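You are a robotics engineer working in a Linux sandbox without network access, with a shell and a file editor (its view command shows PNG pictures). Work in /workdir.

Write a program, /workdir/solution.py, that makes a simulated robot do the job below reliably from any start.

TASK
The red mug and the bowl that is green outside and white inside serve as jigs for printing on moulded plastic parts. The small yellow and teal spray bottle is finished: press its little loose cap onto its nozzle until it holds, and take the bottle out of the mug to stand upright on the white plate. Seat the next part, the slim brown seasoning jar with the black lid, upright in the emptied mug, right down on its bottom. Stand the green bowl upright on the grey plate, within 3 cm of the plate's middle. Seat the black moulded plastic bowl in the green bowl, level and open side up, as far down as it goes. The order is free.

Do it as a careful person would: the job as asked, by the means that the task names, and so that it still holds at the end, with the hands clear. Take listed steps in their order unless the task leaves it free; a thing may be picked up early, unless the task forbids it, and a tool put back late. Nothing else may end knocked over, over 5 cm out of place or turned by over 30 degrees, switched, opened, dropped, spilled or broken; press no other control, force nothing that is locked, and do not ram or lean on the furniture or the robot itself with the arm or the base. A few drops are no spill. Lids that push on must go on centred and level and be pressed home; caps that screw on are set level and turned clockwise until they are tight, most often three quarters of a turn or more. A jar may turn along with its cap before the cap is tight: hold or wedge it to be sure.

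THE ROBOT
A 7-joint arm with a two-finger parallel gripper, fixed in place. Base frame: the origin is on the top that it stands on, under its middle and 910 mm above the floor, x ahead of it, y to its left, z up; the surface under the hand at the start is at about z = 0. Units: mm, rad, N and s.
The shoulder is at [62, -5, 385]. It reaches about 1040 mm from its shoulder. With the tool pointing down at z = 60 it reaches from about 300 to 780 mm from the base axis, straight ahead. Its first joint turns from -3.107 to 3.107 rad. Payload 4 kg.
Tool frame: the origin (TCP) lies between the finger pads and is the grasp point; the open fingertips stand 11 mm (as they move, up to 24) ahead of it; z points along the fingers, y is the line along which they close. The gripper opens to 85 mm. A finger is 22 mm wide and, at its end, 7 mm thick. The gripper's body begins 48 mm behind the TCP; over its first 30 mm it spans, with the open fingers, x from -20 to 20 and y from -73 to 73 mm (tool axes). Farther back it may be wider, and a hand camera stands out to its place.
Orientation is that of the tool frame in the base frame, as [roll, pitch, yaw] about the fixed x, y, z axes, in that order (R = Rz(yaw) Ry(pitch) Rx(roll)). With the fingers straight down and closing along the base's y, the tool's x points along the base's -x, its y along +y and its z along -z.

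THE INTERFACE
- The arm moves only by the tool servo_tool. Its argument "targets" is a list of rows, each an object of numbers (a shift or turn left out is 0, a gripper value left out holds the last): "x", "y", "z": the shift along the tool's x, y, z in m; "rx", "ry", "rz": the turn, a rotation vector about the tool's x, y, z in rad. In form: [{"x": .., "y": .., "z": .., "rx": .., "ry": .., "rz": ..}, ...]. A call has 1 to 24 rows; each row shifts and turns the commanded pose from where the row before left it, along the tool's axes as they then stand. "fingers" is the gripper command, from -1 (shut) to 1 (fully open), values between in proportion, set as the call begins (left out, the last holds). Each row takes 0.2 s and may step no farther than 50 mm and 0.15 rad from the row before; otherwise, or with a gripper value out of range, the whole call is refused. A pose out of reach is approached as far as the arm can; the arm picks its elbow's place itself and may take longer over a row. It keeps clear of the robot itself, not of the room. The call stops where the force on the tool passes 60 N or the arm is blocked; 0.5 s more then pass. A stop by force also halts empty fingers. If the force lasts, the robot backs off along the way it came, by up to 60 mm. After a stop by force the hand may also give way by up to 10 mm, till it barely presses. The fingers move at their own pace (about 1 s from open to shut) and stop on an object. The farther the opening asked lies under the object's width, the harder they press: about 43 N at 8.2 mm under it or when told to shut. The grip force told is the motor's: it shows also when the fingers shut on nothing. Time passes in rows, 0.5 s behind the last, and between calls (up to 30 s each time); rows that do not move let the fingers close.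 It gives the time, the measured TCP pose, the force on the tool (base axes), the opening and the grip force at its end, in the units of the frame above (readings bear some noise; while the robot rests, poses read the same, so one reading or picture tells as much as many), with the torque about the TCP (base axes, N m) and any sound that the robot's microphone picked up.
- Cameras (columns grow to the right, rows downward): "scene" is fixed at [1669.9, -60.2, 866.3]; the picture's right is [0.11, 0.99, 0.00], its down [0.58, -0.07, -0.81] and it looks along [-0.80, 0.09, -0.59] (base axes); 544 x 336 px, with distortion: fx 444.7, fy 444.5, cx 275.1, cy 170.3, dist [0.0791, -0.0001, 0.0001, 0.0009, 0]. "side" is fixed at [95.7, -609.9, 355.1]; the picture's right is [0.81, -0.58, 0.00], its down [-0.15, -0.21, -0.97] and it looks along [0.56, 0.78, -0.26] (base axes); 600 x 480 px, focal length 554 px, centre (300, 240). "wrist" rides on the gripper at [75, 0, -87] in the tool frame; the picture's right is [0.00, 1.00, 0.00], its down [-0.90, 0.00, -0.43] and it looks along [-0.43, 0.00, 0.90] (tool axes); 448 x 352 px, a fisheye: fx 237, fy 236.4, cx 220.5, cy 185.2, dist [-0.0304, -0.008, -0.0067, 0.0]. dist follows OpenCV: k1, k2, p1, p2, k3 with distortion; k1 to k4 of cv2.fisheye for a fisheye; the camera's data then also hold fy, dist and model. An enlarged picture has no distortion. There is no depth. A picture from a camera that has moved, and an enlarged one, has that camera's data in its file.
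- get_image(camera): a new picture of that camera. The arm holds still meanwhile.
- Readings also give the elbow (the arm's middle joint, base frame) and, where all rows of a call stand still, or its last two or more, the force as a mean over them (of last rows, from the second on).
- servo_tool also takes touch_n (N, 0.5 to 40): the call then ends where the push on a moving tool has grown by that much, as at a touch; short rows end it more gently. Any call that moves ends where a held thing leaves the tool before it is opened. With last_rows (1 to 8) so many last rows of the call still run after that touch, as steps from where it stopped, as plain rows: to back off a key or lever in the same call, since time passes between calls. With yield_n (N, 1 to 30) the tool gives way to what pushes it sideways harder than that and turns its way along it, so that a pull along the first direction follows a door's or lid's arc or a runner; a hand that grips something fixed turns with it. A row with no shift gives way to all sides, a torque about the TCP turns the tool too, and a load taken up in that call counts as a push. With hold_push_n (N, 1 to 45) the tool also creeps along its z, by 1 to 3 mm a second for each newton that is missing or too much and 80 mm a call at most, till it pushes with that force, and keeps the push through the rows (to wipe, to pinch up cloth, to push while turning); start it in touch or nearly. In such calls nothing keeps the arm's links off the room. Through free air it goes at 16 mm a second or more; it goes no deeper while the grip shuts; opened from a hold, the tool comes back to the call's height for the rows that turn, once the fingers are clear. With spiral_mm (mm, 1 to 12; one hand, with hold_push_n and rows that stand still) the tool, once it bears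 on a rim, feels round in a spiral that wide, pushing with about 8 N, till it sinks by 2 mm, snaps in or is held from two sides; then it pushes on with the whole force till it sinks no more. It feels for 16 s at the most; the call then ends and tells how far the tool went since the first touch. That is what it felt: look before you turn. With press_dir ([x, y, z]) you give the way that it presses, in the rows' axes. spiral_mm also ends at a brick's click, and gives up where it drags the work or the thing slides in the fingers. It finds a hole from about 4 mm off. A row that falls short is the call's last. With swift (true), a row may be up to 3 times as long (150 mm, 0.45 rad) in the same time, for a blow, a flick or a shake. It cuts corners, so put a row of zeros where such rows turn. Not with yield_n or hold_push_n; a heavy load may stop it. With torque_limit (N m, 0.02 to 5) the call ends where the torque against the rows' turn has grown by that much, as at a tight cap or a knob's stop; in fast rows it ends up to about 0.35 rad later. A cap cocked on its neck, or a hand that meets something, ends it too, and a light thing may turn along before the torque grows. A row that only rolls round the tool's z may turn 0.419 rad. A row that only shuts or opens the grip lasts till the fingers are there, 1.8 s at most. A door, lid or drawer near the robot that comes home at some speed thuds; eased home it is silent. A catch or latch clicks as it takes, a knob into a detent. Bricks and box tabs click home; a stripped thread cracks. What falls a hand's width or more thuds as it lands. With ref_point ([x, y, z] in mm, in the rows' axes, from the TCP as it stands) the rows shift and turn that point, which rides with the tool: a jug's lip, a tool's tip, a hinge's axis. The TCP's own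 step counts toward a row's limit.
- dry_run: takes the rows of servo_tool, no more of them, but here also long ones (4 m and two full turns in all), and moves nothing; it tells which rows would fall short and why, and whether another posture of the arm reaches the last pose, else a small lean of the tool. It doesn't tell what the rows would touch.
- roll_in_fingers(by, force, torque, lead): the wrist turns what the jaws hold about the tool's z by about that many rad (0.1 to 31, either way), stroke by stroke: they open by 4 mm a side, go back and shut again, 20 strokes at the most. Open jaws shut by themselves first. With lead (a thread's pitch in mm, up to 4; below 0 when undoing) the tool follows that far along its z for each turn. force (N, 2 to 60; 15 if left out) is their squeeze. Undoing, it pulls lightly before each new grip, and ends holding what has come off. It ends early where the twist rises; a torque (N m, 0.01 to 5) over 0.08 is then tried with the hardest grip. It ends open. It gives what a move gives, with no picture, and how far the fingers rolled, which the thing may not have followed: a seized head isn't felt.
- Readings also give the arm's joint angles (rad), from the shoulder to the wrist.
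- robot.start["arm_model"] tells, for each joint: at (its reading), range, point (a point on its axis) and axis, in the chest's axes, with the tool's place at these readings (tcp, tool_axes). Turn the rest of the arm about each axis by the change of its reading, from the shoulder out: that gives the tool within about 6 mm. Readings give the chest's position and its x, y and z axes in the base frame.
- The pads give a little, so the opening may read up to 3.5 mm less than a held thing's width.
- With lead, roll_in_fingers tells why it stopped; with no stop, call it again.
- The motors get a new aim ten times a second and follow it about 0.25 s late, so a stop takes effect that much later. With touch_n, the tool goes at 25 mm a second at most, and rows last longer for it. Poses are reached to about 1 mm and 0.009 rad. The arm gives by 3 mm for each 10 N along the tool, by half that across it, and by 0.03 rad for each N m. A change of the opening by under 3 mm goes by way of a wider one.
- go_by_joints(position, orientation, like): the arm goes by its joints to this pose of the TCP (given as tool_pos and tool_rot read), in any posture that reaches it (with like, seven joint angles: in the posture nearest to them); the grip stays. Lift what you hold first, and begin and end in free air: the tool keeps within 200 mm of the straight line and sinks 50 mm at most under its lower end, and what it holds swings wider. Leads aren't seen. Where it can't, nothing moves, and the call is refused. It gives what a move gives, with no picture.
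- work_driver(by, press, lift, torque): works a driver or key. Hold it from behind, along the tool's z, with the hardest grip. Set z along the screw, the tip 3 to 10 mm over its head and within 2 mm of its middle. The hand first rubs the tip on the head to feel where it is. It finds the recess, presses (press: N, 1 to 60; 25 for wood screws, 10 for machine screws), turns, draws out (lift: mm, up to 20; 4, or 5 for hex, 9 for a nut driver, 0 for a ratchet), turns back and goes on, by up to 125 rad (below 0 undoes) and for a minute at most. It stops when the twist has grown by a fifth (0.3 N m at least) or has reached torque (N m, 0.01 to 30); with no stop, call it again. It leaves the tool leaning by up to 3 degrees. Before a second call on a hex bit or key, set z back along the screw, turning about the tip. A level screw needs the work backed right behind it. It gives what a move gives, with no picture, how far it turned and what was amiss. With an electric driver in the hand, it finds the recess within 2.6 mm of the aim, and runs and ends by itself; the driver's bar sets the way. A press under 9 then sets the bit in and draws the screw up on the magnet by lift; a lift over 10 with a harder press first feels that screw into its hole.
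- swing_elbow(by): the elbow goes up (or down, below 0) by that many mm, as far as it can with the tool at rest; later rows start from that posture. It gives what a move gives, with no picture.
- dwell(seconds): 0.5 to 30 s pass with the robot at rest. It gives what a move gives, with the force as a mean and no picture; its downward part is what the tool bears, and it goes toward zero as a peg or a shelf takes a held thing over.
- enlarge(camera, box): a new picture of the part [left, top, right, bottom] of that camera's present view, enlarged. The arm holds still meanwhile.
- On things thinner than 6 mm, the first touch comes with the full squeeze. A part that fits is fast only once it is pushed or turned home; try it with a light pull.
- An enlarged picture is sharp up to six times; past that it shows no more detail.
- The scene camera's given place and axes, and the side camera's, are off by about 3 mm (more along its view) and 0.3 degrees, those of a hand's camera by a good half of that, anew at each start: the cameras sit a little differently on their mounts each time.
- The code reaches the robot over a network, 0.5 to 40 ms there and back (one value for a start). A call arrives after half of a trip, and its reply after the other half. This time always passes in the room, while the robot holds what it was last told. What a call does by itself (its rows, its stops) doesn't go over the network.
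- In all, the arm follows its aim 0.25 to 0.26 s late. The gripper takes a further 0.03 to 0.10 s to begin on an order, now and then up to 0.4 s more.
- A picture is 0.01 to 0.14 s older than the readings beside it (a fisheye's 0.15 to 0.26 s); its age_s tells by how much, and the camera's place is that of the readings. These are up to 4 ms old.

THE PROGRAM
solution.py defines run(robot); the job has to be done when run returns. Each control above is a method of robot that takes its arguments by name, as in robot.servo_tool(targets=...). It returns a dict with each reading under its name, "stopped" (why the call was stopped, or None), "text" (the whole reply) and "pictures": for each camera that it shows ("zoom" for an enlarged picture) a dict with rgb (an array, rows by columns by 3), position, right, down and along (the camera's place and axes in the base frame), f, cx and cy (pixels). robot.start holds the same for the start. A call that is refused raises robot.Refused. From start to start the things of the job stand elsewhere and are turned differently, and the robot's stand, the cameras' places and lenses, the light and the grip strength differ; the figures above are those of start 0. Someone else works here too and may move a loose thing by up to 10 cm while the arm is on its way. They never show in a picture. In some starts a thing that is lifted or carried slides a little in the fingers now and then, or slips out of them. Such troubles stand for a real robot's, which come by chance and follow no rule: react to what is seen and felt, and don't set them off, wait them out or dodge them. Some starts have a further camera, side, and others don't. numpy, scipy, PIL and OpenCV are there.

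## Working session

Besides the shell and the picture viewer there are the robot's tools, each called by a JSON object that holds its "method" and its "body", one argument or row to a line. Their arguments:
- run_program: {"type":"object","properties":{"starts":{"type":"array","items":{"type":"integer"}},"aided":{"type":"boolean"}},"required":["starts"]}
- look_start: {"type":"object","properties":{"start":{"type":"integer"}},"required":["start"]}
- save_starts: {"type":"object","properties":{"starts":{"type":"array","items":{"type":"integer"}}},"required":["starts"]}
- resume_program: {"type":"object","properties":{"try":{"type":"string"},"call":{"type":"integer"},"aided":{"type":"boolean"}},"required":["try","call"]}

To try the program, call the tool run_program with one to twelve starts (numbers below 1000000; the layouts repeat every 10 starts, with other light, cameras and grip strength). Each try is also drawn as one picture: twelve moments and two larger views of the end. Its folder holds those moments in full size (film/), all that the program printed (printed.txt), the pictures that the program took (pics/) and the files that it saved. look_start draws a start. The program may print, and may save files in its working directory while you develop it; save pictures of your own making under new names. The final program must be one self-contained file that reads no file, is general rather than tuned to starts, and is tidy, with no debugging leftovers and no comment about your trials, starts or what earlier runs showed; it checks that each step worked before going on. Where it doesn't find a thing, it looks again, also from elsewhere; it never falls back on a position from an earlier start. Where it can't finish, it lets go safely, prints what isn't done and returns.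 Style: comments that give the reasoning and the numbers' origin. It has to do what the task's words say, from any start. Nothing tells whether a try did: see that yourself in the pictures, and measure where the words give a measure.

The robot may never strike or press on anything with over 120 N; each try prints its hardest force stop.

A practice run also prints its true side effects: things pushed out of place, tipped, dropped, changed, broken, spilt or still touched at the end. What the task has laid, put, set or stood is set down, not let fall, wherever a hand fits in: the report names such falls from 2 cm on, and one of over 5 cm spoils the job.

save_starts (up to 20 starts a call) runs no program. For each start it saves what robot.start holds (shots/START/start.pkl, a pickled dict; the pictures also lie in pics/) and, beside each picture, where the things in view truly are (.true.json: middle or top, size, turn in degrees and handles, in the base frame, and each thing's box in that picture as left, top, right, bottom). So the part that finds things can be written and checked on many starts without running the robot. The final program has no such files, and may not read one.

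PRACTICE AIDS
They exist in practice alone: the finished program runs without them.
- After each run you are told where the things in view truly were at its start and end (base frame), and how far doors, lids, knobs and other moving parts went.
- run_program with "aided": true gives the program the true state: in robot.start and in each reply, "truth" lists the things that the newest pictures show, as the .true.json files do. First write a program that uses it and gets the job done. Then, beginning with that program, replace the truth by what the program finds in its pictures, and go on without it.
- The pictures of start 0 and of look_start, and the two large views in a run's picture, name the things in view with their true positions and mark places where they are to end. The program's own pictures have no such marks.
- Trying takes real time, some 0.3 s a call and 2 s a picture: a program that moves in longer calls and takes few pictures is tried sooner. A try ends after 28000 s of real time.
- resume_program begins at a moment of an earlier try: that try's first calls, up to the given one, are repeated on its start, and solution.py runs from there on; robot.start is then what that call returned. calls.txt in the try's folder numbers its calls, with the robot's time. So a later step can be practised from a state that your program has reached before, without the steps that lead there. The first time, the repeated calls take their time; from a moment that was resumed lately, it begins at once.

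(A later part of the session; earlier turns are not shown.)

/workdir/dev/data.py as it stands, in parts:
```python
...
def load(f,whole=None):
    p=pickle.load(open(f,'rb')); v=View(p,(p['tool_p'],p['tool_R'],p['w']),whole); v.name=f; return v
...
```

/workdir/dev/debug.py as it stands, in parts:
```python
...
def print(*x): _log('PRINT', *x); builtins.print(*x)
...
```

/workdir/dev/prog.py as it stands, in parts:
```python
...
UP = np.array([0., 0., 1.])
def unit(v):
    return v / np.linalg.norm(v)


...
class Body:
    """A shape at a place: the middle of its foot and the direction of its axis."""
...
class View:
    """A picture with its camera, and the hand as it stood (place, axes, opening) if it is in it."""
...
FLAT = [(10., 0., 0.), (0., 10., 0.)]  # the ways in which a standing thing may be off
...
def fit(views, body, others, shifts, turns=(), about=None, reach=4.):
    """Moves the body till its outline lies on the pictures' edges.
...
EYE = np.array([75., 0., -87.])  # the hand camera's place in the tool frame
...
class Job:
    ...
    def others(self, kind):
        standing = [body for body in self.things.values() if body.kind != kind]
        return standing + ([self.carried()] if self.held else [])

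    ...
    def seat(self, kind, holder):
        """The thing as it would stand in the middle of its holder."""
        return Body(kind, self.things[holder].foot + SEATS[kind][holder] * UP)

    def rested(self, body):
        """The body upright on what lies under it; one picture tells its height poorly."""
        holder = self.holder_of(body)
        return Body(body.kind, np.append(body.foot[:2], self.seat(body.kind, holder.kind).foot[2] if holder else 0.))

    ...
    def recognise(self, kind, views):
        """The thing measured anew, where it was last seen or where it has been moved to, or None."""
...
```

{"method": "run_program", "body": {
  "starts": [210,211,212,213,214,215,216,217,218,219]
}}

```text
start 210: the program ran to its end; ended at 244 s after 196 calls; force stops 0; side effects: none; picture: runs/024_start210/film.png
truly, at the start (base frame, mm): throat spray bottle middle [680.0, -70.0, 83.0], turned 0.0 degrees; small serving plate middle [464.0, -74.0, 13.0], turned 4.0 degrees; seasoning jar middle [582.0, 88.0, 63.0], turned 87.0 degrees; mug middle [680.0, -88.0, 48.0], turned -90.0 degrees; cereal bowl middle [850.0, 150.0, 34.0], turned 0.0 degrees; side plate middle [840.0, -40.0, 10.0], turned 0.0 degrees; black plastic bowl middle [712.0, 257.0, 30.0], turned 0.0 degrees; seasoning jar flip lid middle [582.0, 88.0, 130.0], turned to -0.0 degrees (shut 0.0, open 150.0); bag of shredded cheese middle [494.0, 388.0, 54.0]; clear salad tub middle [310.0, 267.0, 43.0], turned 95.0 degrees; spinach leaf middle [340.0, 263.0, 8.0], turned 90.0 degrees; crumpled clear bag middle [628.0, 387.0, 41.0]; spinach leaf middle [288.0, 348.0, 9.0], turned 160.0 degrees; spinach leaf middle [278.0, 196.0, 9.0], turned 21.0 degrees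; short pepper oil bottle middle [319.0, 556.0, 126.0], turned 50.0 degrees; wide herb oil bottle middle [439.0, 609.0, 129.0], turned 50.0 degrees
truly, at the end (base frame, mm): throat spray bottle middle [465.0, -74.0, 82.0], turned 0.0 degrees; small serving plate middle [464.0, -74.0, 13.0], turned 4.0 degrees; seasoning jar middle [682.0, -69.0, 70.0], turned 67.0 degrees; mug middle [680.0, -88.0, 48.0], turned -90.0 degrees; cereal bowl middle [842.0, -39.0, 40.0], turned -51.0 degrees; side plate middle [840.0, -40.0, 10.0], turned 0.0 degrees; black plastic bowl middle [842.0, -39.0, 64.0], turned -56.0 degrees; lid middle [465.0, -74.0, 166.0], turned -120.0 degrees; seasoning jar flip lid middle [682.0, -69.0, 137.0], turned to -0.0 degrees (shut 0.0, open 150.0); spinach leaf middle [340.0, 263.0, 8.0], turned 90.0 degrees; clear salad tub middle [310.0, 267.0, 43.0], turned 95.0 degrees; bag of shredded cheese middle [494.0, 388.0, 54.0]; spinach leaf middle [278.0, 196.0, 9.0], turned 21.0 degrees; crumpled clear bag middle [628.0, 387.0, 41.0]
truly, parts that move: seasoning jar flip lid turns from 0 (shut) to 150 (open) degrees: -0 at the start, -0 to 0.1 on the way, -0 at the end; salt canister spout turns from 0 (shut) to 60 (open) degrees: -0 at the start, -0 to -0 on the way, -0 at the end; egg carton lid turns from 0 (shut) to 165 (open) degrees: 6.9 at the start, 6.9 to 6.9 on the way, 6.9 at the end

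start 211: the program ran to its end; ended at 250 s after 211 calls; force stops 0; side effects: none; picture: runs/024_start211/film.png
truly, at the start (base frame, mm): throat spray bottle middle [680.0, -20.0, 83.0], turned 0.0 degrees; small serving plate middle [499.0, -11.0, 13.0], turned -99.0 degrees; seasoning jar middle [528.0, 200.0, 63.0], turned -132.0 degrees; mug middle [680.0, -38.0, 48.0], turned -90.0 degrees; cereal bowl middle [850.0, 200.0, 34.0], turned 0.0 degrees; side plate middle [840.0, 10.0, 10.0], turned 0.0 degrees; black plastic bowl middle [712.0, 307.0, 30.0], turned 0.0 degrees; seasoning jar flip lid middle [528.0, 200.0, 130.0], turned to -0.0 degrees (shut 0.0, open 150.0); clear salad tub middle [310.0, 317.0, 43.0], turned 95.0 degrees; bag of shredded cheese middle [494.0, 438.0, 54.0]; spinach leaf middle [340.0, 313.0, 8.0], turned 90.0 degrees; spinach leaf middle [278.0, 246.0, 9.0], turned 21.0 degrees; lid middle [670.0, 100.0, 16.0], turned 0.0 degrees; crumpled clear bag middle [628.0, 437.0, 41.0]; spinach leaf middle [288.0, 398.0, 9.0], turned 160.0 degrees
truly, at the end (base frame, mm): throat spray bottle middle [498.0, -13.0, 82.0], turned 0.0 degrees; small serving plate middle [499.0, -11.0, 13.0], turned -99.0 degrees; seasoning jar middle [681.0, -22.0, 70.0], turned 119.0 degrees; mug middle [680.0, -38.0, 48.0], turned -90.0 degrees; cereal bowl middle [842.0, 9.0, 40.0], turned -50.0 degrees; side plate middle [840.0, 10.0, 10.0], turned 0.0 degrees; black plastic bowl middle [842.0, 9.0, 64.0], turned -59.0 degrees; lid middle [498.0, -13.0, 166.0], turned -79.0 degrees; seasoning jar flip lid middle [682.0, -22.0, 137.0], turned to -0.0 degrees (shut 0.0, open 150.0); spinach leaf middle [278.0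, 246.0, 9.0], turned 21.0 degrees; spinach leaf middle [340.0, 313.0, 8.0], turned 90.0 degrees; clear salad tub middle [310.0, 317.0, 43.0], turned 95.0 degrees
truly, parts that move: seasoning jar flip lid turns from 0 (shut) to 150 (open) degrees: -0 at the start, -0 to -0 on the way, -0 at the end; salt canister spout turns from 0 (shut) to 60 (open) degrees: -0 at the start, -0 to -0 on the way, -0 at the end; egg carton lid turns from 0 (shut) to 165 (open) degrees: 6.9 at the start, 6.9 to 6.9 on the way, 6.9 at the end

start 212: the program ran to its end; ended at 286 s after 218 calls; force stops 0; side effects: none; picture: runs/024_start212/film.png
truly, at the start (base frame, mm): throat spray bottle middle [730.0, -20.0, 83.0], turned 0.0 degrees; small serving plate middle [335.0, -17.0, 13.0], turned -172.0 degrees; seasoning jar middle [604.0, 231.0, 63.0], turned -104.0 degrees; mug middle [730.0, -38.0, 48.0], turned -90.0 degrees; cereal bowl middle [900.0, 200.0, 34.0], turned 0.0 degrees; side plate middle [890.0, 10.0, 10.0], turned 0.0 degrees; black plastic bowl middle [762.0, 307.0, 30.0], turned 0.0 degrees
truly, at the end (base frame, mm): throat spray bottle middle [334.0, -17.0, 82.0], turned 0.0 degrees; small serving plate middle [335.0, -17.0, 13.0], turned -171.0 degrees; seasoning jar middle [732.0, -22.0, 70.0], turned -124.0 degrees; mug middle [730.0, -38.0, 48.0], turned -90.0 degrees; cereal bowl middle [895.0, 9.0, 40.0], turned -39.0 degrees; side plate middle [890.0, 10.0, 10.0], turned 0.0 degrees; black plastic bowl middle [895.0, 8.0, 64.0], turned -52.0 degrees; lid middle [334.0, -17.0, 166.0], turned -79.0 degrees; seasoning jar flip lid middle [731.0, -22.0, 137.0], turned to 0.0 degrees (shut 0.0, open 150.0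); spinach leaf middle [328.0, 246.0, 9.0], turned 21.0 degrees
truly, parts that move: seasoning jar flip lid turns from 0 (shut) to 150 (open) degrees: -0 at the start, -0 to -0 on the way, 0 at the end; salt canister spout turns from 0 (shut) to 60 (open) degrees: -0 at the start, -0 to -0 on the way, -0 at the end; egg carton lid turns from 0 (shut) to 165 (open) degrees: 6.9 at the start, 6.9 to 6.9 on the way, 6.9 at the end

start 213: the program ran to its end; ended at 251 s after 211 calls; force stops 0; side effects: none; picture: runs/024_start213/film.png
truly, at the start (base frame, mm): throat spray bottle middle [680.0, -70.0, 83.0], turned 0.0 degrees; small serving plate middle [475.0, -20.0, 13.0], turned -91.0 degrees; seasoning jar middle [542.0, 189.0, 63.0], turned -143.0 degrees; mug middle [680.0, -88.0, 48.0], turned -90.0 degrees; cereal bowl middle [850.0, 150.0, 34.0], turned 0.0 degrees; side plate middle [849.0, -79.0, 10.0], turned 90.0 degrees; black plastic bowl middle [712.0, 257.0, 30.0], turned 0.0 degrees; seasoning jar flip lid middle [542.0, 189.0, 130.0], turned to -0.0 degrees (shut 0.0, open 150.0); lid middle [670.0, 50.0, 16.0], turned 0.0 degrees
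truly, at the end (base frame, mm): throat spray bottle middle [475.0, -20.0, 82.0], turned 10.0 degrees; small serving plate middle [475.0, -20.0, 13.0], turned -91.0 degrees; seasoning jar middle [684.0, -70.0, 70.0], turned 97.0 degrees; mug middle [680.0, -88.0, 48.0], turned -90.0 degrees; cereal bowl middle [853.0, -78.0, 40.0], turned -61.0 degrees; side plate middle [849.0, -79.0, 10.0], turned 90.0 degrees; black plastic bowl middle [853.0, -79.0, 64.0], turned -68.0 degrees; lid middle [475.0, -20.0, 166.0], turned -79.0 degrees; seasoning jar flip lid middle [684.0, -70.0, 137.0], turned to -0.0 degrees (shut 0.0, open 150.0); spinach leaf middle [340.0, 263.0, 8.0], turned 90.0 degrees; clear salad tub middle [310.0, 267.0, 43.0], turned 95.0 degrees; bag of shredded cheese middle [494.0, 388.0, 54.0]; spinach leaf middle [278.0, 196.0, 9.0], turned 21.0 degrees; crumpled clear bag middle [628.0, 387.0, 41.0]
truly, parts that move: seasoning jar flip lid turns from 0 (shut) to 150 (open) degrees: -0 at the start, -0 to -0 on the way, -0 at the end; salt canister spout turns from 0 (shut) to 60 (open) degrees: -0 at the start, -0 to -0 on the way, -0 at the end; egg carton lid turns from 0 (shut) to 165 (open) degrees: 6.9 at the start, 6.9 to 6.9 on the way, 6.9 at the end

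start 214: the program ran to its end; ended at 471 s after 377 calls; force stops 0; side effects: none; picture: runs/024_start214/film.png
truly, at the start (base frame, mm): throat spray bottle middle [630.0, -20.0, 83.0], turned 0.0 degrees; small serving plate middle [452.0, -18.0, 13.0], turned -180.0 degrees; seasoning jar middle [500.0, 175.0, 63.0], turned -167.0 degrees; mug middle [630.0, -38.0, 48.0], turned -90.0 degrees; cereal bowl middle [800.0, 200.0, 34.0], turned 0.0 degrees; side plate middle [790.0, 10.0, 10.0], turned 0.0 degrees; black plastic bowl middle [662.0, 307.0, 30.0], turned 0.0 degrees; seasoning jar flip lid middle [500.0, 175.0, 130.0], turned to -0.0 degrees (shut 0.0, open 150.0)
truly, at the end (base frame, mm): throat spray bottle middle [451.0, -20.0, 82.0], turned 0.0 degrees; small serving plate middle [452.0, -18.0, 13.0], turned -180.0 degrees; seasoning jar middle [630.0, -20.0, 70.0], turned 78.0 degrees; mug middle [630.0, -38.0, 48.0], turned -90.0 degrees; cereal bowl middle [771.0, 30.0, 40.0], turned -52.0 degrees; side plate middle [790.0, 10.0, 10.0], turned 0.0 degrees; black plastic bowl middle [771.0, 30.0, 64.0], turned -18.0 degrees; lid middle [451.0, -20.0, 166.0], turned -79.0 degrees; seasoning jar flip lid middle [631.0, -20.0, 137.0], turned to 0.0 degrees (shut 0.0, open 150.0); salt canister spout middle [830.0, 329.0, 137.0], turned to -0.0 degrees (shut 0.0, open 60.0)
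truly, parts that move: seasoning jar flip lid turns from 0 (shut) to 150 (open) degrees: -0 at the start, -0 to -0 on the way, 0 at the end; salt canister spout turns from 0 (shut) to 60 (open) degrees: -0 at the start, -0 to -0 on the way, -0 at the end; egg carton lid turns from 0 (shut) to 165 (open) degrees: 6.9 at the start, 6.9 to 6.9 on the way, 6.9 at the end
Trouble: the thing left the fingers
Trouble: the thing left the fingers
Trouble: the thing left the fingers
Trouble: the green bowl has been moved off its place
Not done: seating the green bowl in or on the grey plate.
Not done: seating the black bowl in or on the green bowl.

start 215: the program ran to its end; ended at 271 s after 228 calls; force stops 0; side effects: none; picture: runs/024_start215/film.png
truly, at the start (base frame, mm): throat spray bottle middle [680.0, -20.0, 83.0], turned 0.0 degrees; small serving plate middle [409.0, 10.0, 13.0], turned 73.0 degrees; seasoning jar middle [503.0, 263.0, 63.0], turned -59.0 degrees; mug middle [680.0, -38.0, 48.0], turned -90.0 degrees; cereal bowl middle [850.0, 200.0, 34.0], turned 0.0 degrees; side plate middle [840.0, 10.0, 10.0], turned 0.0 degrees; black plastic bowl middle [712.0, 307.0, 30.0], turned 0.0 degrees; seasoning jar flip lid middle [503.0, 263.0, 130.0], turned to -0.0 degrees (shut 0.0, open 150.0); lid middle [670.0, 100.0, 16.0], turned 0.0 degrees
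truly, at the end (base frame, mm): throat spray bottle middle [409.0, 10.0, 82.0], turned 2.0 degrees; small serving plate middle [409.0, 10.0, 13.0], turned 73.0 degrees; seasoning jar middle [681.0, -19.0, 70.0], turned -89.0 degrees; mug middle [680.0, -38.0, 48.0], turned -90.0 degrees; cereal bowl middle [843.0, 11.0, 40.0], turned -52.0 degrees; side plate middle [840.0, 10.0, 10.0], turned 0.0 degrees; black plastic bowl middle [844.0, 11.0, 64.0], turned -58.0 degrees; lid middle [409.0, 10.0, 166.0], turned -78.0 degrees; seasoning jar flip lid middle [681.0, -19.0, 137.0], turned to 0.0 degrees (shut 0.0, open 150.0); spinach leaf middle [278.0, 246.0, 9.0], turned 21.0 degrees
truly, parts that move: seasoning jar flip lid turns from 0 (shut) to 150 (open) degrees: -0 at the start, -0 to -0 on the way, 0 at the end; salt canister spout turns from 0 (shut) to 60 (open) degrees: -0 at the start, -0 to -0 on the way, -0 at the end; egg carton lid turns from 0 (shut) to 165 (open) degrees: 6.9 at the start, 6.9 to 6.9 on the way, 6.9 at the end

start 216: the program ran to its end; ended at 446 s after 329 calls; force stops 0; side effects: none; picture: runs/024_start216/film.png
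truly, at the start (base frame, mm): throat spray bottle middle [730.0, -20.0, 83.0], turned 0.0 degrees; small serving plate middle [361.0, 8.0, 13.0], turned -170.0 degrees; seasoning jar middle [542.0, 266.0, 63.0], turned -110.0 degrees; mug middle [730.0, -38.0, 48.0], turned -90.0 degrees; cereal bowl middle [900.0, 200.0, 34.0], turned 0.0 degrees; side plate middle [890.0, 10.0, 10.0], turned 0.0 degrees; black plastic bowl middle [716.0, 263.0, 30.0], turned 89.0 degrees; seasoning jar flip lid middle [542.0, 266.0, 130.0], turned to -0.0 degrees (shut 0.0, open 150.0); clear salad tub middle [360.0, 317.0, 43.0], turned 95.0 degrees; spinach leaf middle [390.0, 313.0, 8.0], turned 90.0 degrees; bag of shredded cheese middle [544.0, 438.0, 54.0]; spinach leaf middle [328.0, 246.0, 9.0], turned 21.0 degrees; spinach leaf middle [338.0, 398.0, 9.0], turned 160.0 degrees; crumpled clear bag middle [678.0, 437.0, 41.0]; lid middle [720.0, 100.0, 16.0], turned 0.0 degrees; short pepper oil bottle middle [369.0, 606.0, 126.0], turned 50.0 degrees
truly, at the end (base frame, mm): throat spray bottle middle [360.0, 9.0, 82.0], turned 0.0 degrees; small serving plate middle [361.0, 8.0, 13.0], turned -170.0 degrees; seasoning jar middle [733.0, -17.0, 70.0], turned -137.0 degrees; mug middle [730.0, -38.0, 48.0], turned -90.0 degrees; cereal bowl middle [869.0, 24.0, 40.0], turned -61.0 degrees; side plate middle [890.0, 10.0, 10.0], turned 0.0 degrees; black plastic bowl middle [869.0, 23.0, 64.0], turned -78.0 degrees; lid middle [360.0, 9.0, 166.0], turned -79.0 degrees; seasoning jar flip lid middle [733.0, -17.0, 137.0], turned to -0.0 degrees (shut 0.0, open 150.0); spinach leaf middle [328.0, 246.0, 9.0], turned 21.0 degrees; clear salad tub middle [360.0, 317.0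, 43.0], turned 95.0 degrees; spinach leaf middle [390.0, 313.0, 8.0], turned 90.0 degrees
truly, parts that move: seasoning jar flip lid turns from 0 (shut) to 150 (open) degrees: -0 at the start, -0 to -0 on the way, -0 at the end; salt canister spout turns from 0 (shut) to 60 (open) degrees: -0 at the start, -0 to -0 on the way, -0 at the end
Trouble: the green bowl has been moved off its place
Not done: seating the green bowl in or on the grey plate.

start 217: the program ran to its end; ended at 282 s after 232 calls; force stops 0; side effects: none; picture: runs/024_start217/film.png
truly, at the start (base frame, mm): throat spray bottle middle [680.0, -20.0, 83.0], turned 0.0 degrees; small serving plate middle [442.0, 39.0, 13.0], turned 92.0 degrees; seasoning jar middle [536.0, 235.0, 63.0], turned -150.0 degrees; mug middle [680.0, -38.0, 48.0], turned -90.0 degrees; cereal bowl middle [850.0, 200.0, 34.0], turned 0.0 degrees; side plate middle [840.0, 10.0, 10.0], turned 0.0 degrees; black plastic bowl middle [712.0, 307.0, 30.0], turned 0.0 degrees
truly, at the end (base frame, mm): throat spray bottle middle [442.0, 39.0, 82.0], turned 10.0 degrees; small serving plate middle [442.0, 39.0, 13.0], turned 92.0 degrees; seasoning jar middle [685.0, -18.0, 70.0], turned -89.0 degrees; mug middle [681.0, -37.0, 48.0], turned -90.0 degrees; cereal bowl middle [842.0, 9.0, 40.0], turned -51.0 degrees; side plate middle [840.0, 10.0, 10.0], turned 0.0 degrees; black plastic bowl middle [842.0, 9.0, 64.0], turned -54.0 degrees; lid middle [442.0, 39.0, 166.0], turned -69.0 degrees; seasoning jar flip lid middle [685.0, -18.0, 137.0], turned to 0.0 degrees (shut 0.0, open 150.0); spinach leaf middle [278.0, 246.0, 9.0], turned 21.0 degrees; spinach leaf middle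 [340.0, 313.0, 8.0], turned 90.0 degrees; clear salad tub middle [310.0, 317.0, 43.0], turned 95.0 degrees
truly, parts that move: seasoning jar flip lid turns from 0 (shut) to 150 (open) degrees: -0 at the start, -0 to -0 on the way, 0 at the end; salt canister spout turns from 0 (shut) to 60 (open) degrees: -0 at the start, -0 to -0 on the way, -0 at the end; egg carton lid turns from 0 (shut) to 165 (open) degrees: 6.9 at the start, 6.9 to 6.9 on the way, 6.9 at the end
Trouble: the thing left the fingers

start 218: the program ran to its end; ended at 230 s after 191 calls; force stops 0; side effects: none; picture: runs/024_start218/film.png
truly, at the start (base frame, mm): throat spray bottle middle [680.0, -20.0, 83.0], turned 0.0 degrees; small serving plate middle [510.0, 10.0, 13.0], turned 0.0 degrees; seasoning jar middle [531.0, 176.0, 63.0], turned 128.0 degrees; mug middle [680.0, -38.0, 48.0], turned -90.0 degrees; cereal bowl middle [850.0, 200.0, 34.0], turned 0.0 degrees; side plate middle [840.0, 10.0, 10.0], turned 0.0 degrees; black plastic bowl middle [712.0, 307.0, 30.0], turned 0.0 degrees; seasoning jar flip lid middle [531.0, 176.0, 130.0], turned to -0.0 degrees (shut 0.0, open 150.0); lid middle [670.0, 100.0, 16.0], turned 0.0 degrees
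truly, at the end (base frame, mm): throat spray bottle middle [510.0, 9.0, 82.0], turned 0.0 degrees; small serving plate middle [510.0, 10.0, 13.0], turned 0.0 degrees; seasoning jar middle [682.0, -20.0, 70.0], turned 108.0 degrees; mug middle [680.0, -38.0, 48.0], turned -90.0 degrees; cereal bowl middle [842.0, 12.0, 40.0], turned -52.0 degrees; side plate middle [840.0, 10.0, 10.0], turned 0.0 degrees; black plastic bowl middle [842.0, 12.0, 64.0], turned -59.0 degrees; lid middle [510.0, 9.0, 166.0], turned -79.0 degrees; seasoning jar flip lid middle [683.0, -20.0, 137.0], turned to -0.0 degrees (shut 0.0, open 150.0); spinach leaf middle [278.0, 246.0, 9.0], turned 21.0 degrees; spinach leaf middle [340.0, 313.0, 8.0], turned 90.0 degrees; clear salad tub middle [310.0, 317.0, 43.0], turned 95.0 degrees
truly, parts that move: seasoning jar flip lid turns from 0 (shut) to 150 (open) degrees: -0 at the start, -0 to -0 on the way, -0 at the end; salt canister spout turns from 0 (shut) to 60 (open) degrees: -0 at the start, -0 to -0 on the way, -0 at the end; egg carton lid turns from 0 (shut) to 165 (open) degrees: 6.9 at the start, 6.9 to 6.9 on the way, 6.9 at the end

start 219: the program ran to its end; ended at 253 s after 200 calls; force stops 0; side effects: none; picture: runs/024_start219/film.png
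truly, at the start (base frame, mm): throat spray bottle middle [730.0, -20.0, 83.0], turned 0.0 degrees; small serving plate middle [494.0, 1.0, 13.0], turned -177.0 degrees; seasoning jar middle [544.0, 177.0, 63.0], turned 126.0 degrees; mug middle [730.0, -38.0, 48.0], turned -90.0 degrees; cereal bowl middle [900.0, 200.0, 34.0], turned 0.0 degrees; side plate middle [890.0, 10.0, 10.0], turned 0.0 degrees; black plastic bowl middle [719.0, 253.0, 30.0], turned 4.0 degrees; seasoning jar flip lid middle [544.0, 177.0, 130.0], turned to -0.0 degrees (shut 0.0, open 150.0); lid middle [720.0, 100.0, 16.0], turned 0.0 degrees
truly, at the end (base frame, mm): throat spray bottle middle [495.0, 0.0, 82.0], turned 0.0 degrees; small serving plate middle [494.0, 1.0, 13.0], turned -176.0 degrees; seasoning jar middle [731.0, -20.0, 70.0], turned 106.0 degrees; mug middle [730.0, -38.0, 48.0], turned -90.0 degrees; cereal bowl middle [891.0, 13.0, 40.0], turned -52.0 degrees; side plate middle [890.0, 10.0, 10.0], turned 0.0 degrees; black plastic bowl middle [892.0, 12.0, 64.0], turned -55.0 degrees; lid middle [495.0, 0.0, 166.0], turned -79.0 degrees; seasoning jar flip lid middle [732.0, -20.0, 137.0], turned to -0.0 degrees (shut 0.0, open 150.0); spinach leaf middle [328.0, 246.0, 9.0], turned 21.0 degrees; clear salad tub middle [360.0, 317.0, 43.0], turned 95.0 degrees; spinach leaf middle [390.0, 313.0, 8.0], turned 90.0 degrees
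truly, parts that move: seasoning jar flip lid turns from 0 (shut) to 150 (open) degrees: -0 at the start, -0 to 0.1 on the way, -0 at the end; salt canister spout turns from 0 (shut) to 60 (open) degrees: -0 at the start, -0 to -0 on the way, -0 at the end
```

View /workdir/runs/024_start216/film.png

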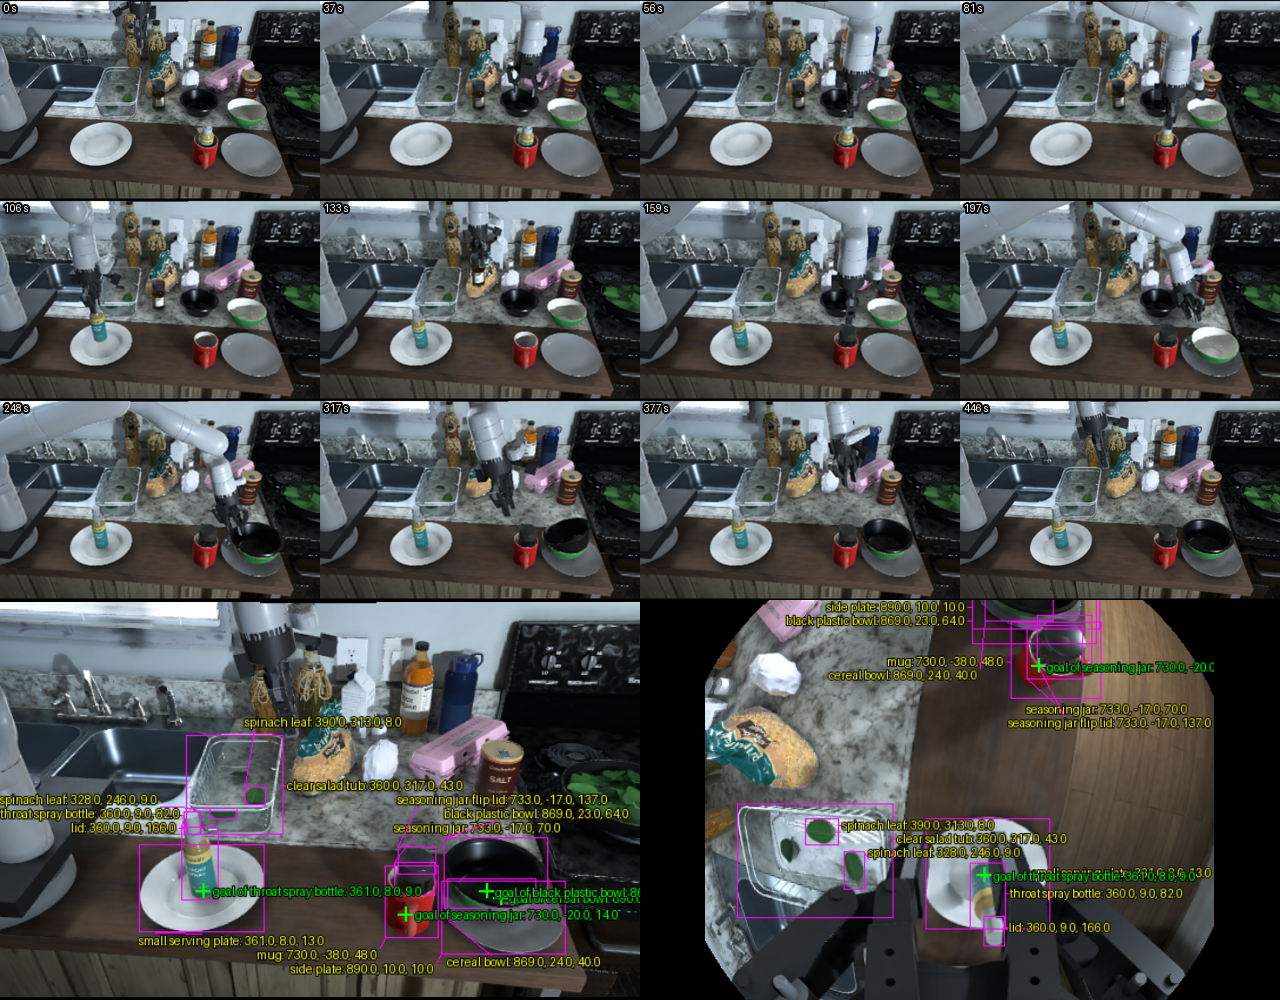

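View /workdir/runs/024_start214/film.png

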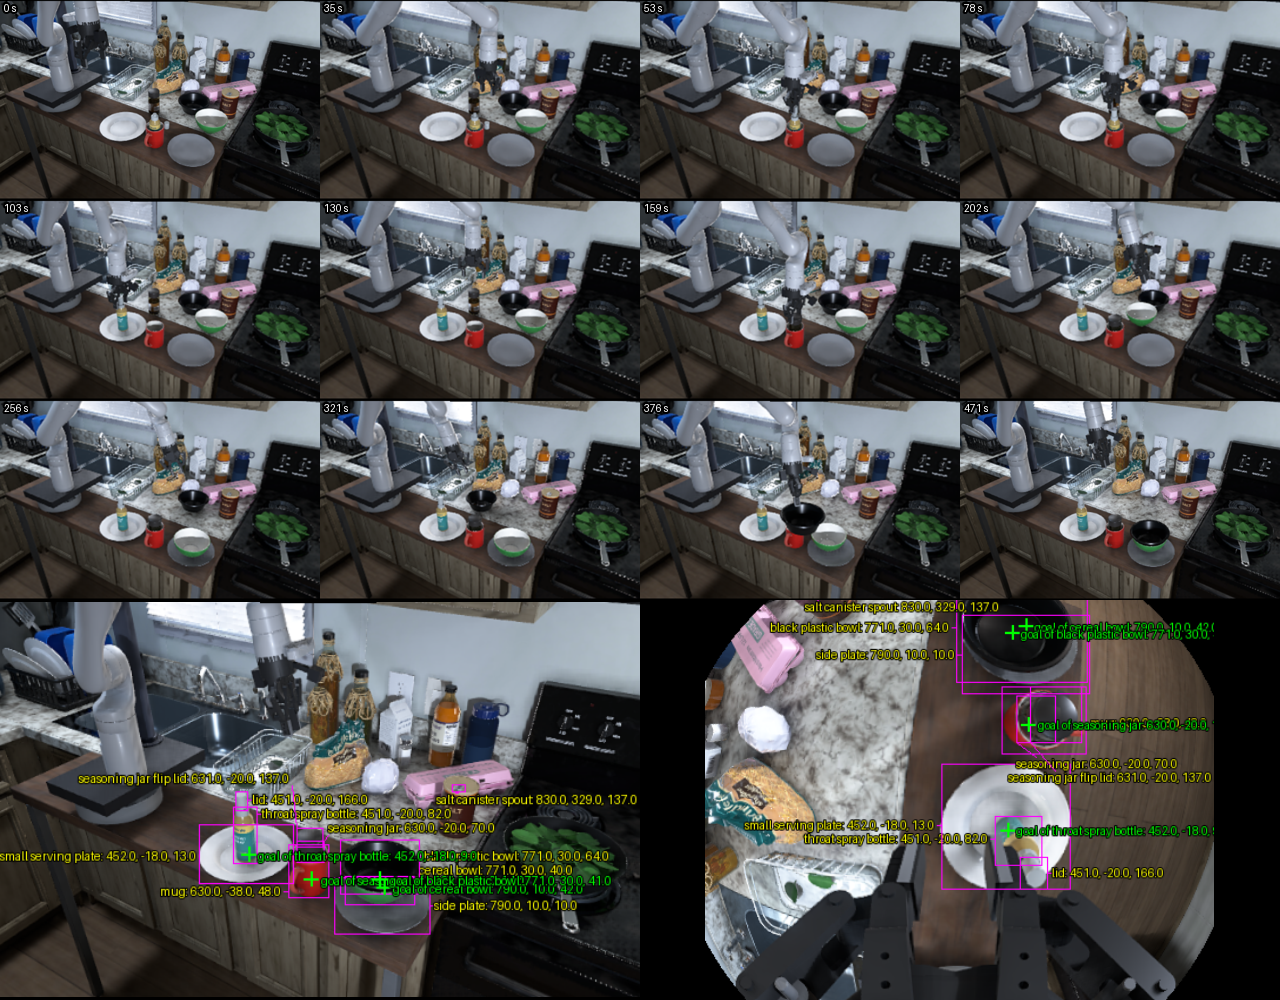

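```bash
cd /workdir; for s in 216 214; do echo == $s; python3 - <<E
import json,glob,os
import numpy as np
t={int(l.split()[0]):l.split()[1] for l in open('runs/024_start$s/calls.txt')}
for f in sorted(glob.glob('runs/024_start$s/pics/*_wrist.json')):
    n=int(os.path.basename(f)[:3]); j=json.load(open(f))
    if float(t.get(n,0))>170: print(n,t.get(n),np.round(j['position']).astype(int),end=' | ')
print()
E
done
```

```text
== 216
137 180.6 [798 -25 274] | 144 189.7 [782 218 312] | 148 195.2 [782 228 198] | 153 198.5 [792 234 163] | 160 208.4 [792 237 292] | 164 212.3 [771  33 343] | 169 216.8 [861 126 201] | 178 226.9 [844 132 229] | 184 235.4 [578 293 297] | 188 238.4 [582 293 176] | 192 241.9 [595 299 151] | 198 246.4 [594 295 285] | 203 255.8 [781  25 333] | 208 260.8 [843 137 241] | 217 269.4 [824 152 235] | 223 290.1 [818 138 298] | 226 293.1 [831 134 210] | 231 299.8 [839 127 180] | 236 317.7 [838 128 282] | 241 325.1 [775  12 327] | 244 330.7 [756  47 329] | 248 335.9 [838 149 244] | 263 353.2 [741 108 407] | 266 357.3 [575  88 431] | 270 360.9 [ 707 -120  404] | 273 367.1 [661 226 403] | 276 370.2 [488 -21 425] | 280 377.1 [861 -99 317] | 284 384.1 [859 -87 242] | 289 403.2 [840 -69 230] | 294 406.9 [841 -68 349] | 299 412.8 [774  63 260] | 305 420.5 [738  19 242] | 313 428.5 [725  32 240] | 320 437.9 [740 106 408] | 323 440.2 [576  88 428] | 328 446.3 [828 151 304] | 
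== 214
140 173.6 [636 -19 348] | 145 176.3 [708 -22 335] | 157 189.0 [707 -21 288] | 164 197.3 [680 254 301] | 167 202.8 [678 257 186] | 174 217.9 [639 242 300] | 177 220.5 [643 241 188] | 183 224.8 [656 243 149] | 194 236.1 [738 107 407] | 197 240.1 [575  88 430] | 202 243.9 [534 229 299] | 205 248.6 [537 235 188] | 210 253.6 [544 231 149] | 216 261.1 [546 235 279] | 221 264.8 [679  39 322] | 226 271.2 [764 140 193] | 237 290.7 [749 149 220] | 244 296.8 [505 335 298] | 247 300.3 [513 338 178] | 251 304.2 [520 343 150] | 261 321.9 [741 103 407] | 264 324.4 [574  88 430] | 269 328.8 [482 324 298] | 272 333.0 [491 327 176] | 276 338.0 [494 333 151] | 287 351.5 [737 108 409] | 290 353.4 [578  89 432] | 295 357.9 [355 248 297] | 298 360.3 [369 254 175] | 302 363.7 [372 258 150] | 307 372.4 [374 258 330] | 312 377.1 [674  33 324] | 317 381.1 [754 131 243] | 325 398.6 [738 138 240] | 332 409.8 [741 145 298] | 335 412.7 [752 139 209] | 340 433.5 [760 132 179] | 345 438.6 [756 132 284] | 350 443.0 [678  37 328] | 354 446.8 [641  38 335] | 358 450.9 [706 152 246] | 371 464.1 [740 104 407] | 374 467.5 [574  86 431] | 
```

```bash
cd /workdir; cat > dev/sheet.py <<'E'
import sys,glob,cv2,numpy as np
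run=sys.argv[1]; ims=[]
for n in sys.argv[2:]:
    f=sorted(glob.glob(f'runs/{run}/pics/{int(n):03d}_*.png'))[0]
    im=cv2.resize(cv2.imread(f),(448,352)); cv2.putText(im,n,(5,25),0,.9,(0,255,255),2); ims.append(im)
while len(ims)%3: ims.append(np.zeros_like(ims[0]))
cv2.imwrite('dev/sheet.png',np.vstack([np.hstack(ims[i:i+3]) for i in range(0,len(ims),3)]))
E
python3 dev/sheet.py 024_start216 178 203 208 217 223 226 231 236 241 244 248 263; cp dev/sheet.png dev/sheet216.png; python3 dev/sheet.py 024_start214 237 312 317 325 332 335 340 345 350 354 358 371; cp dev/sheet.png dev/sheet214.png
```

```text
(no output)
```

View /workdir/dev/sheet216.png

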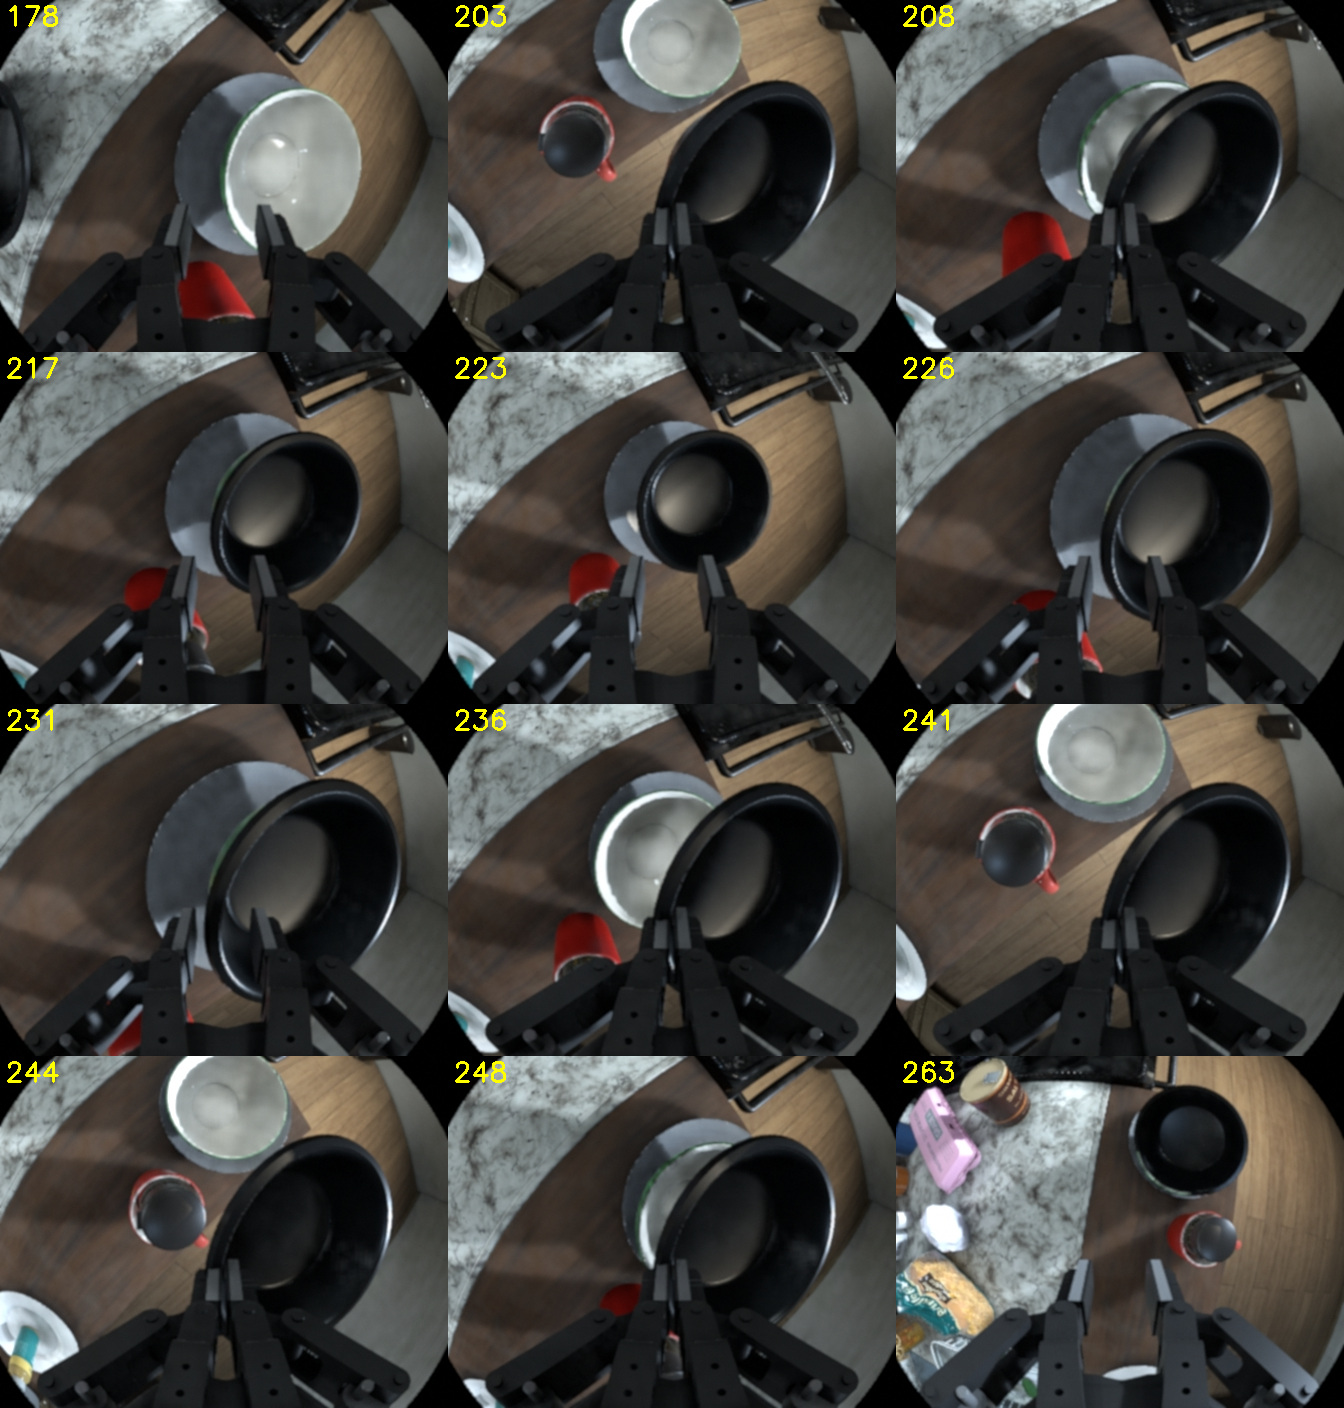

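View /workdir/dev/sheet214.png

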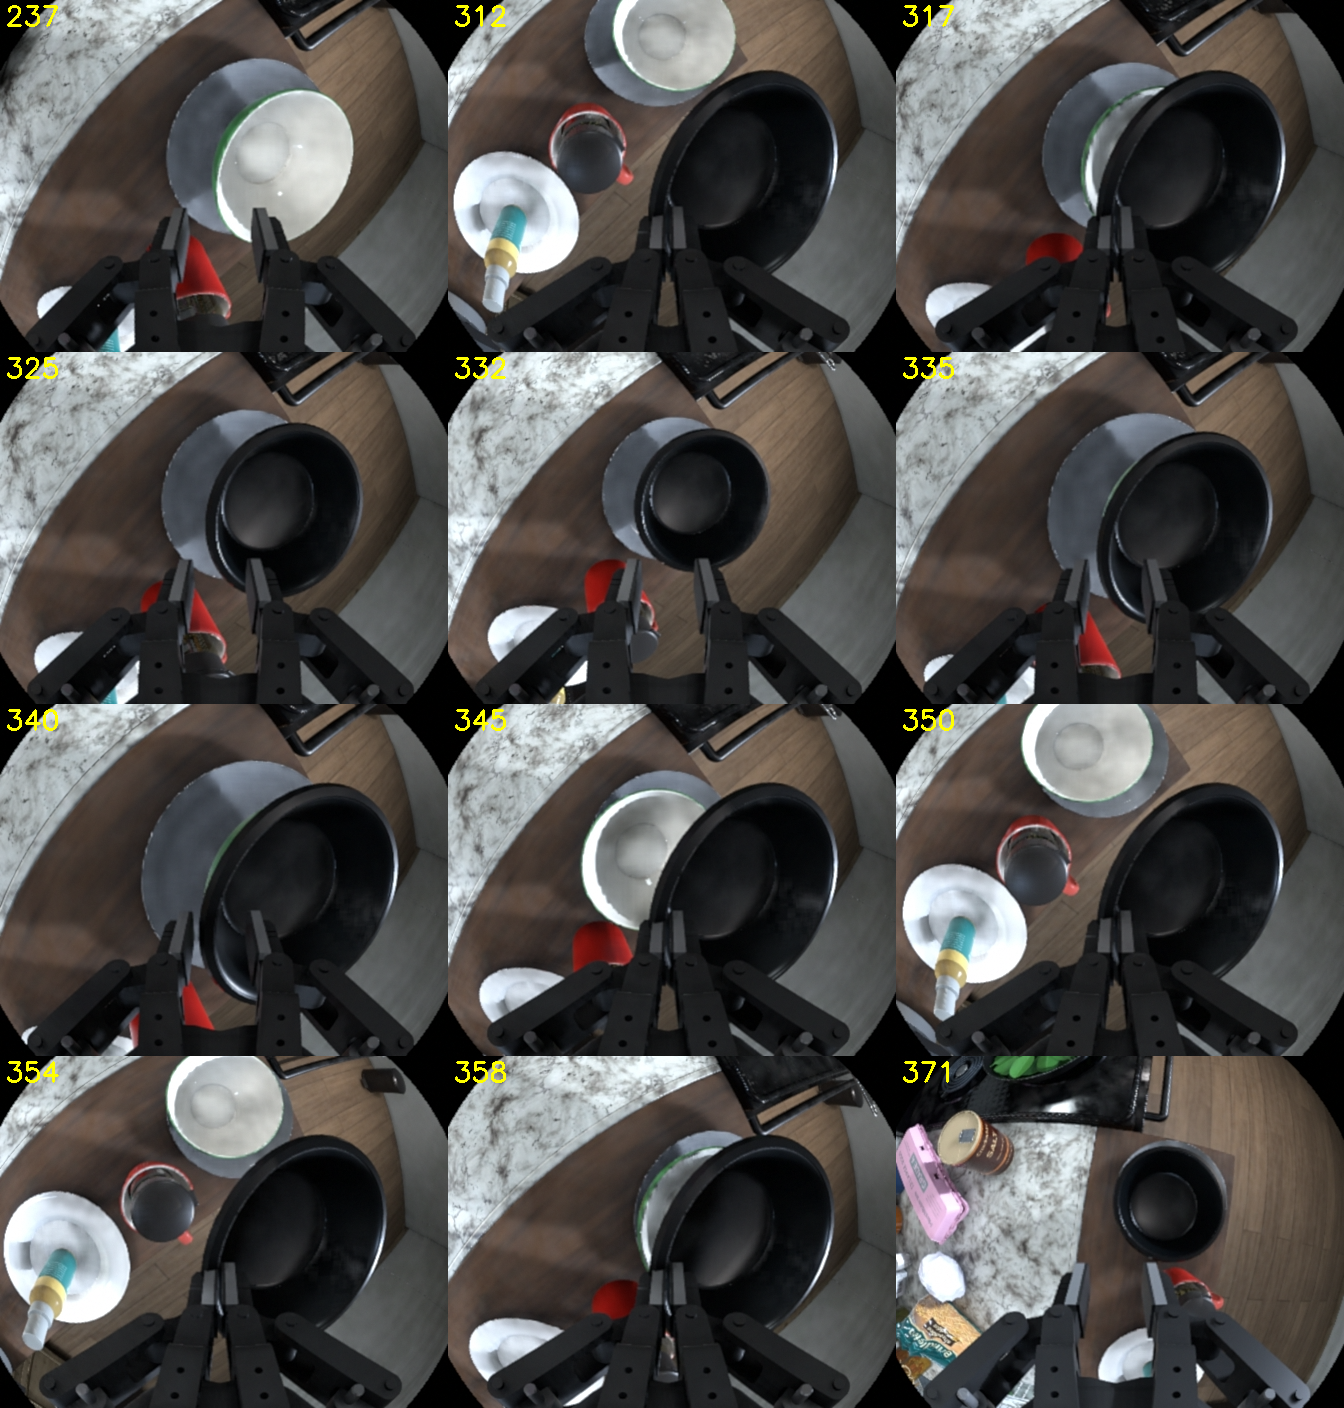

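```bash
cd /workdir; cat > dev/off.py <<'E'
import sys,glob,json,cv2,numpy as np
sys.path.insert(0,'/workdir/dev')
import prog as P
from prog import *
np.set_printoptions(precision=1,suppress=True,linewidth=200)
CAM=np.column_stack([[0,1,0],unit(np.array([-.9,0,-.43])),unit(np.array([-.43,0,.9]))])
def pic(run,n):
    f=sorted(glob.glob(f'/workdir/runs/{run}/pics/{n:03d}_*.png'))
    if not f: return None
    j=json.load(open(f[0][:-3]+'json')); j['rgb']=cv2.imread(f[0])[...,::-1].copy(); return j
def views(run,n,opening):
    j=pic(run,n); A=np.column_stack([j['right'],j['down'],j['along']])@CAM.T
    hand=(np.array(j['position'])-A@EYE,A,opening); w=View(j,hand); z=pic(run,n+1)
    return [w]+([View(z,hand,w)] if z and z.get('model')!='fisheye' else [])
def d(b): return None if b is None else '%s %s tilt %.1f dir %s sc %.2f'%(b.kind,b.foot,np.degrees(b.tilt),np.round(b.axis[:2]*57.3,1),b.score)
def job(things):
    j=Job.__new__(Job); j.things={k:Body(k,v) for k,v in things.items()}; j.held=None; j.seated=set(j.things); j.bottle='capped bottle'; return j
E
cat > dev/o1.py <<'E'
from off import *
for run,g,m,ns in (('024_start216',(890,10),(730,-20),(178,203,217,223,226,231)),('024_start214',(790,10),(630,-20),(237,312,325,332,335,340))):
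    j=job({'grey plate':(*g,0),'green bowl':(*g,6),'mug':(*m,0),'jar':(*m,7)})
    for n in ns[:2]:
        v=views(run,n,36 if n==ns[0] else 4); b=j.recognise('green bowl',v); print(n,len(v),d(b), 'tool',v[0].hand[0],v[0].hand[1][:,2]); j.things['green bowl']=b
    j.things['black bowl']=j.seat('black bowl','green bowl')
    for n in ns[2:]:
        v=views(run,n,30); old=j.things['black bowl']
        up=fit(v,j.rested(old),j.others('black bowl'),FLAT,reach=7.)
        t=fit(v,up,j.others('black bowl'),FLAT+[3*UP],[(.1,0,0),(0,.1,0)],up.top,10.)
        b=j.recognise('black bowl',v); print(n,len(v),'tool',v[0].hand[0],'\n   up',d(up),'\n   tilt',d(t),'\n   rec',d(b)); j.things['black bowl']=b
E
cd dev; python3 o1.py
```

```text
178 2 green bowl [898.5   6.6   6. ] tilt 0.0 dir [0. 0.] sc 0.92 tool [821.2  71.9 133.7] [ 0.3 -0.1 -0.9]
203 1 green bowl [897.8   9.2   6. ] tilt 0.0 dir [0. 0.] sc 0.92 tool [765.8 -56.2 252.8] [ 0.3 -0.2 -0.9]
217 2 tool [812.5  67.8 158.4] 
   up black bowl [900.5  10.4  34.5] tilt 0.0 dir [0. 0.] sc 0.77 
   tilt black bowl [903.7  10.1  35.5] tilt 4.1 dir [-4.1  0.3] sc 0.92 
   rec black bowl [903.7  10.1  35.5] tilt 4.1 dir [-4.1  0.3] sc 0.92
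223 1 tool [810.9  59.3 214.7] 
   up black bowl [900.8  10.5  34.5] tilt 0.0 dir [0. 0.] sc 0.93 
   tilt black bowl [903.9   8.9  35. ] tilt 4.4 dir [-4.1  1.4] sc 0.93 
   rec black bowl [900.8  10.5  34.5] tilt 0.0 dir [0. 0.] sc 0.93
226 1 tool [822.5  54.2 127.8] 
   up black bowl [898.8  10.8  34.5] tilt 0.0 dir [0. 0.] sc 0.84 
   tilt black bowl [903.7  10.3  34.8] tilt 3.9 dir [-3.9  0.2] sc 0.94 
   rec black bowl [903.7  10.3  34.8] tilt 3.9 dir [-3.9  0.2] sc 0.94
231 1 tool [830.9  48.3  96.8] 
   up black bowl [906.1   7.5  34.5] tilt 0.0 dir [0. 0.] sc 0.84 
   tilt black bowl [907.1   6.1  34.1] tilt 2.1 dir [-1.   1.9] sc 0.84 
   rec black bowl [903.8  10.2  35.1] tilt 4.1 dir [-4.   0.4] sc 0.95
237 2 green bowl [792.4   7.7   6. ] tilt 0.0 dir [0. 0.] sc 0.97 tool [722.4  71.4 139.6] [ 0.2 -0.2 -0.9]
312 1 green bowl [792.8   8.3   6. ] tilt 0.0 dir [0. 0.] sc 0.95 tool [648.3 -45.7 244. ] [ 0.3 -0.2 -0.9]
325 2 tool [715.5  63.7 155.9] 
   up black bowl [795.    6.9  34.5] tilt 0.0 dir [0. 0.] sc 0.80 
   tilt black bowl [799.2   5.2  33.8] tilt 3.9 dir [-3.7  0.9] sc 0.89 
   rec black bowl [799.2   5.2  33.8] tilt 3.9 dir [-3.7  0.9] sc 0.89
332 1 tool [718.7  68.2 214.5] 
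   up black bowl [795.8   7.2  34.5] tilt 0.0 dir [0. 0.] sc 0.91 
   tilt black bowl [799.6   4.3  34.2] tilt 4.5 dir [-3.9  2.2] sc 0.93 
   rec black bowl [795.8   7.2  34.5] tilt 0.0 dir [0. 0.] sc 0.91
335 1 tool [730.3  62.6 126.2] 
   up black bowl [794.4   7.2  34.5] tilt 0.0 dir [0. 0.] sc 0.79 
   tilt black bowl [799.3   5.6  33.2] tilt 3.8 dir [-3.7  0.6] sc 0.91 
   rec black bowl [799.3   5.6  33.2] tilt 3.8 dir [-3.7  0.6] sc 0.91
340 1 tool [738.2  55.5  96.4] 
   up black bowl [794.7   7.2  34.5] tilt 0.0 dir [0. 0.] sc 0.75 
   tilt black bowl [799.3   4.9  33.6] tilt 4.0 dir [-3.8  1.1] sc 0.92 
   rec black bowl [799.3   4.9  33.6] tilt 4.0 dir [-3.8  1.1] sc 0.92
```

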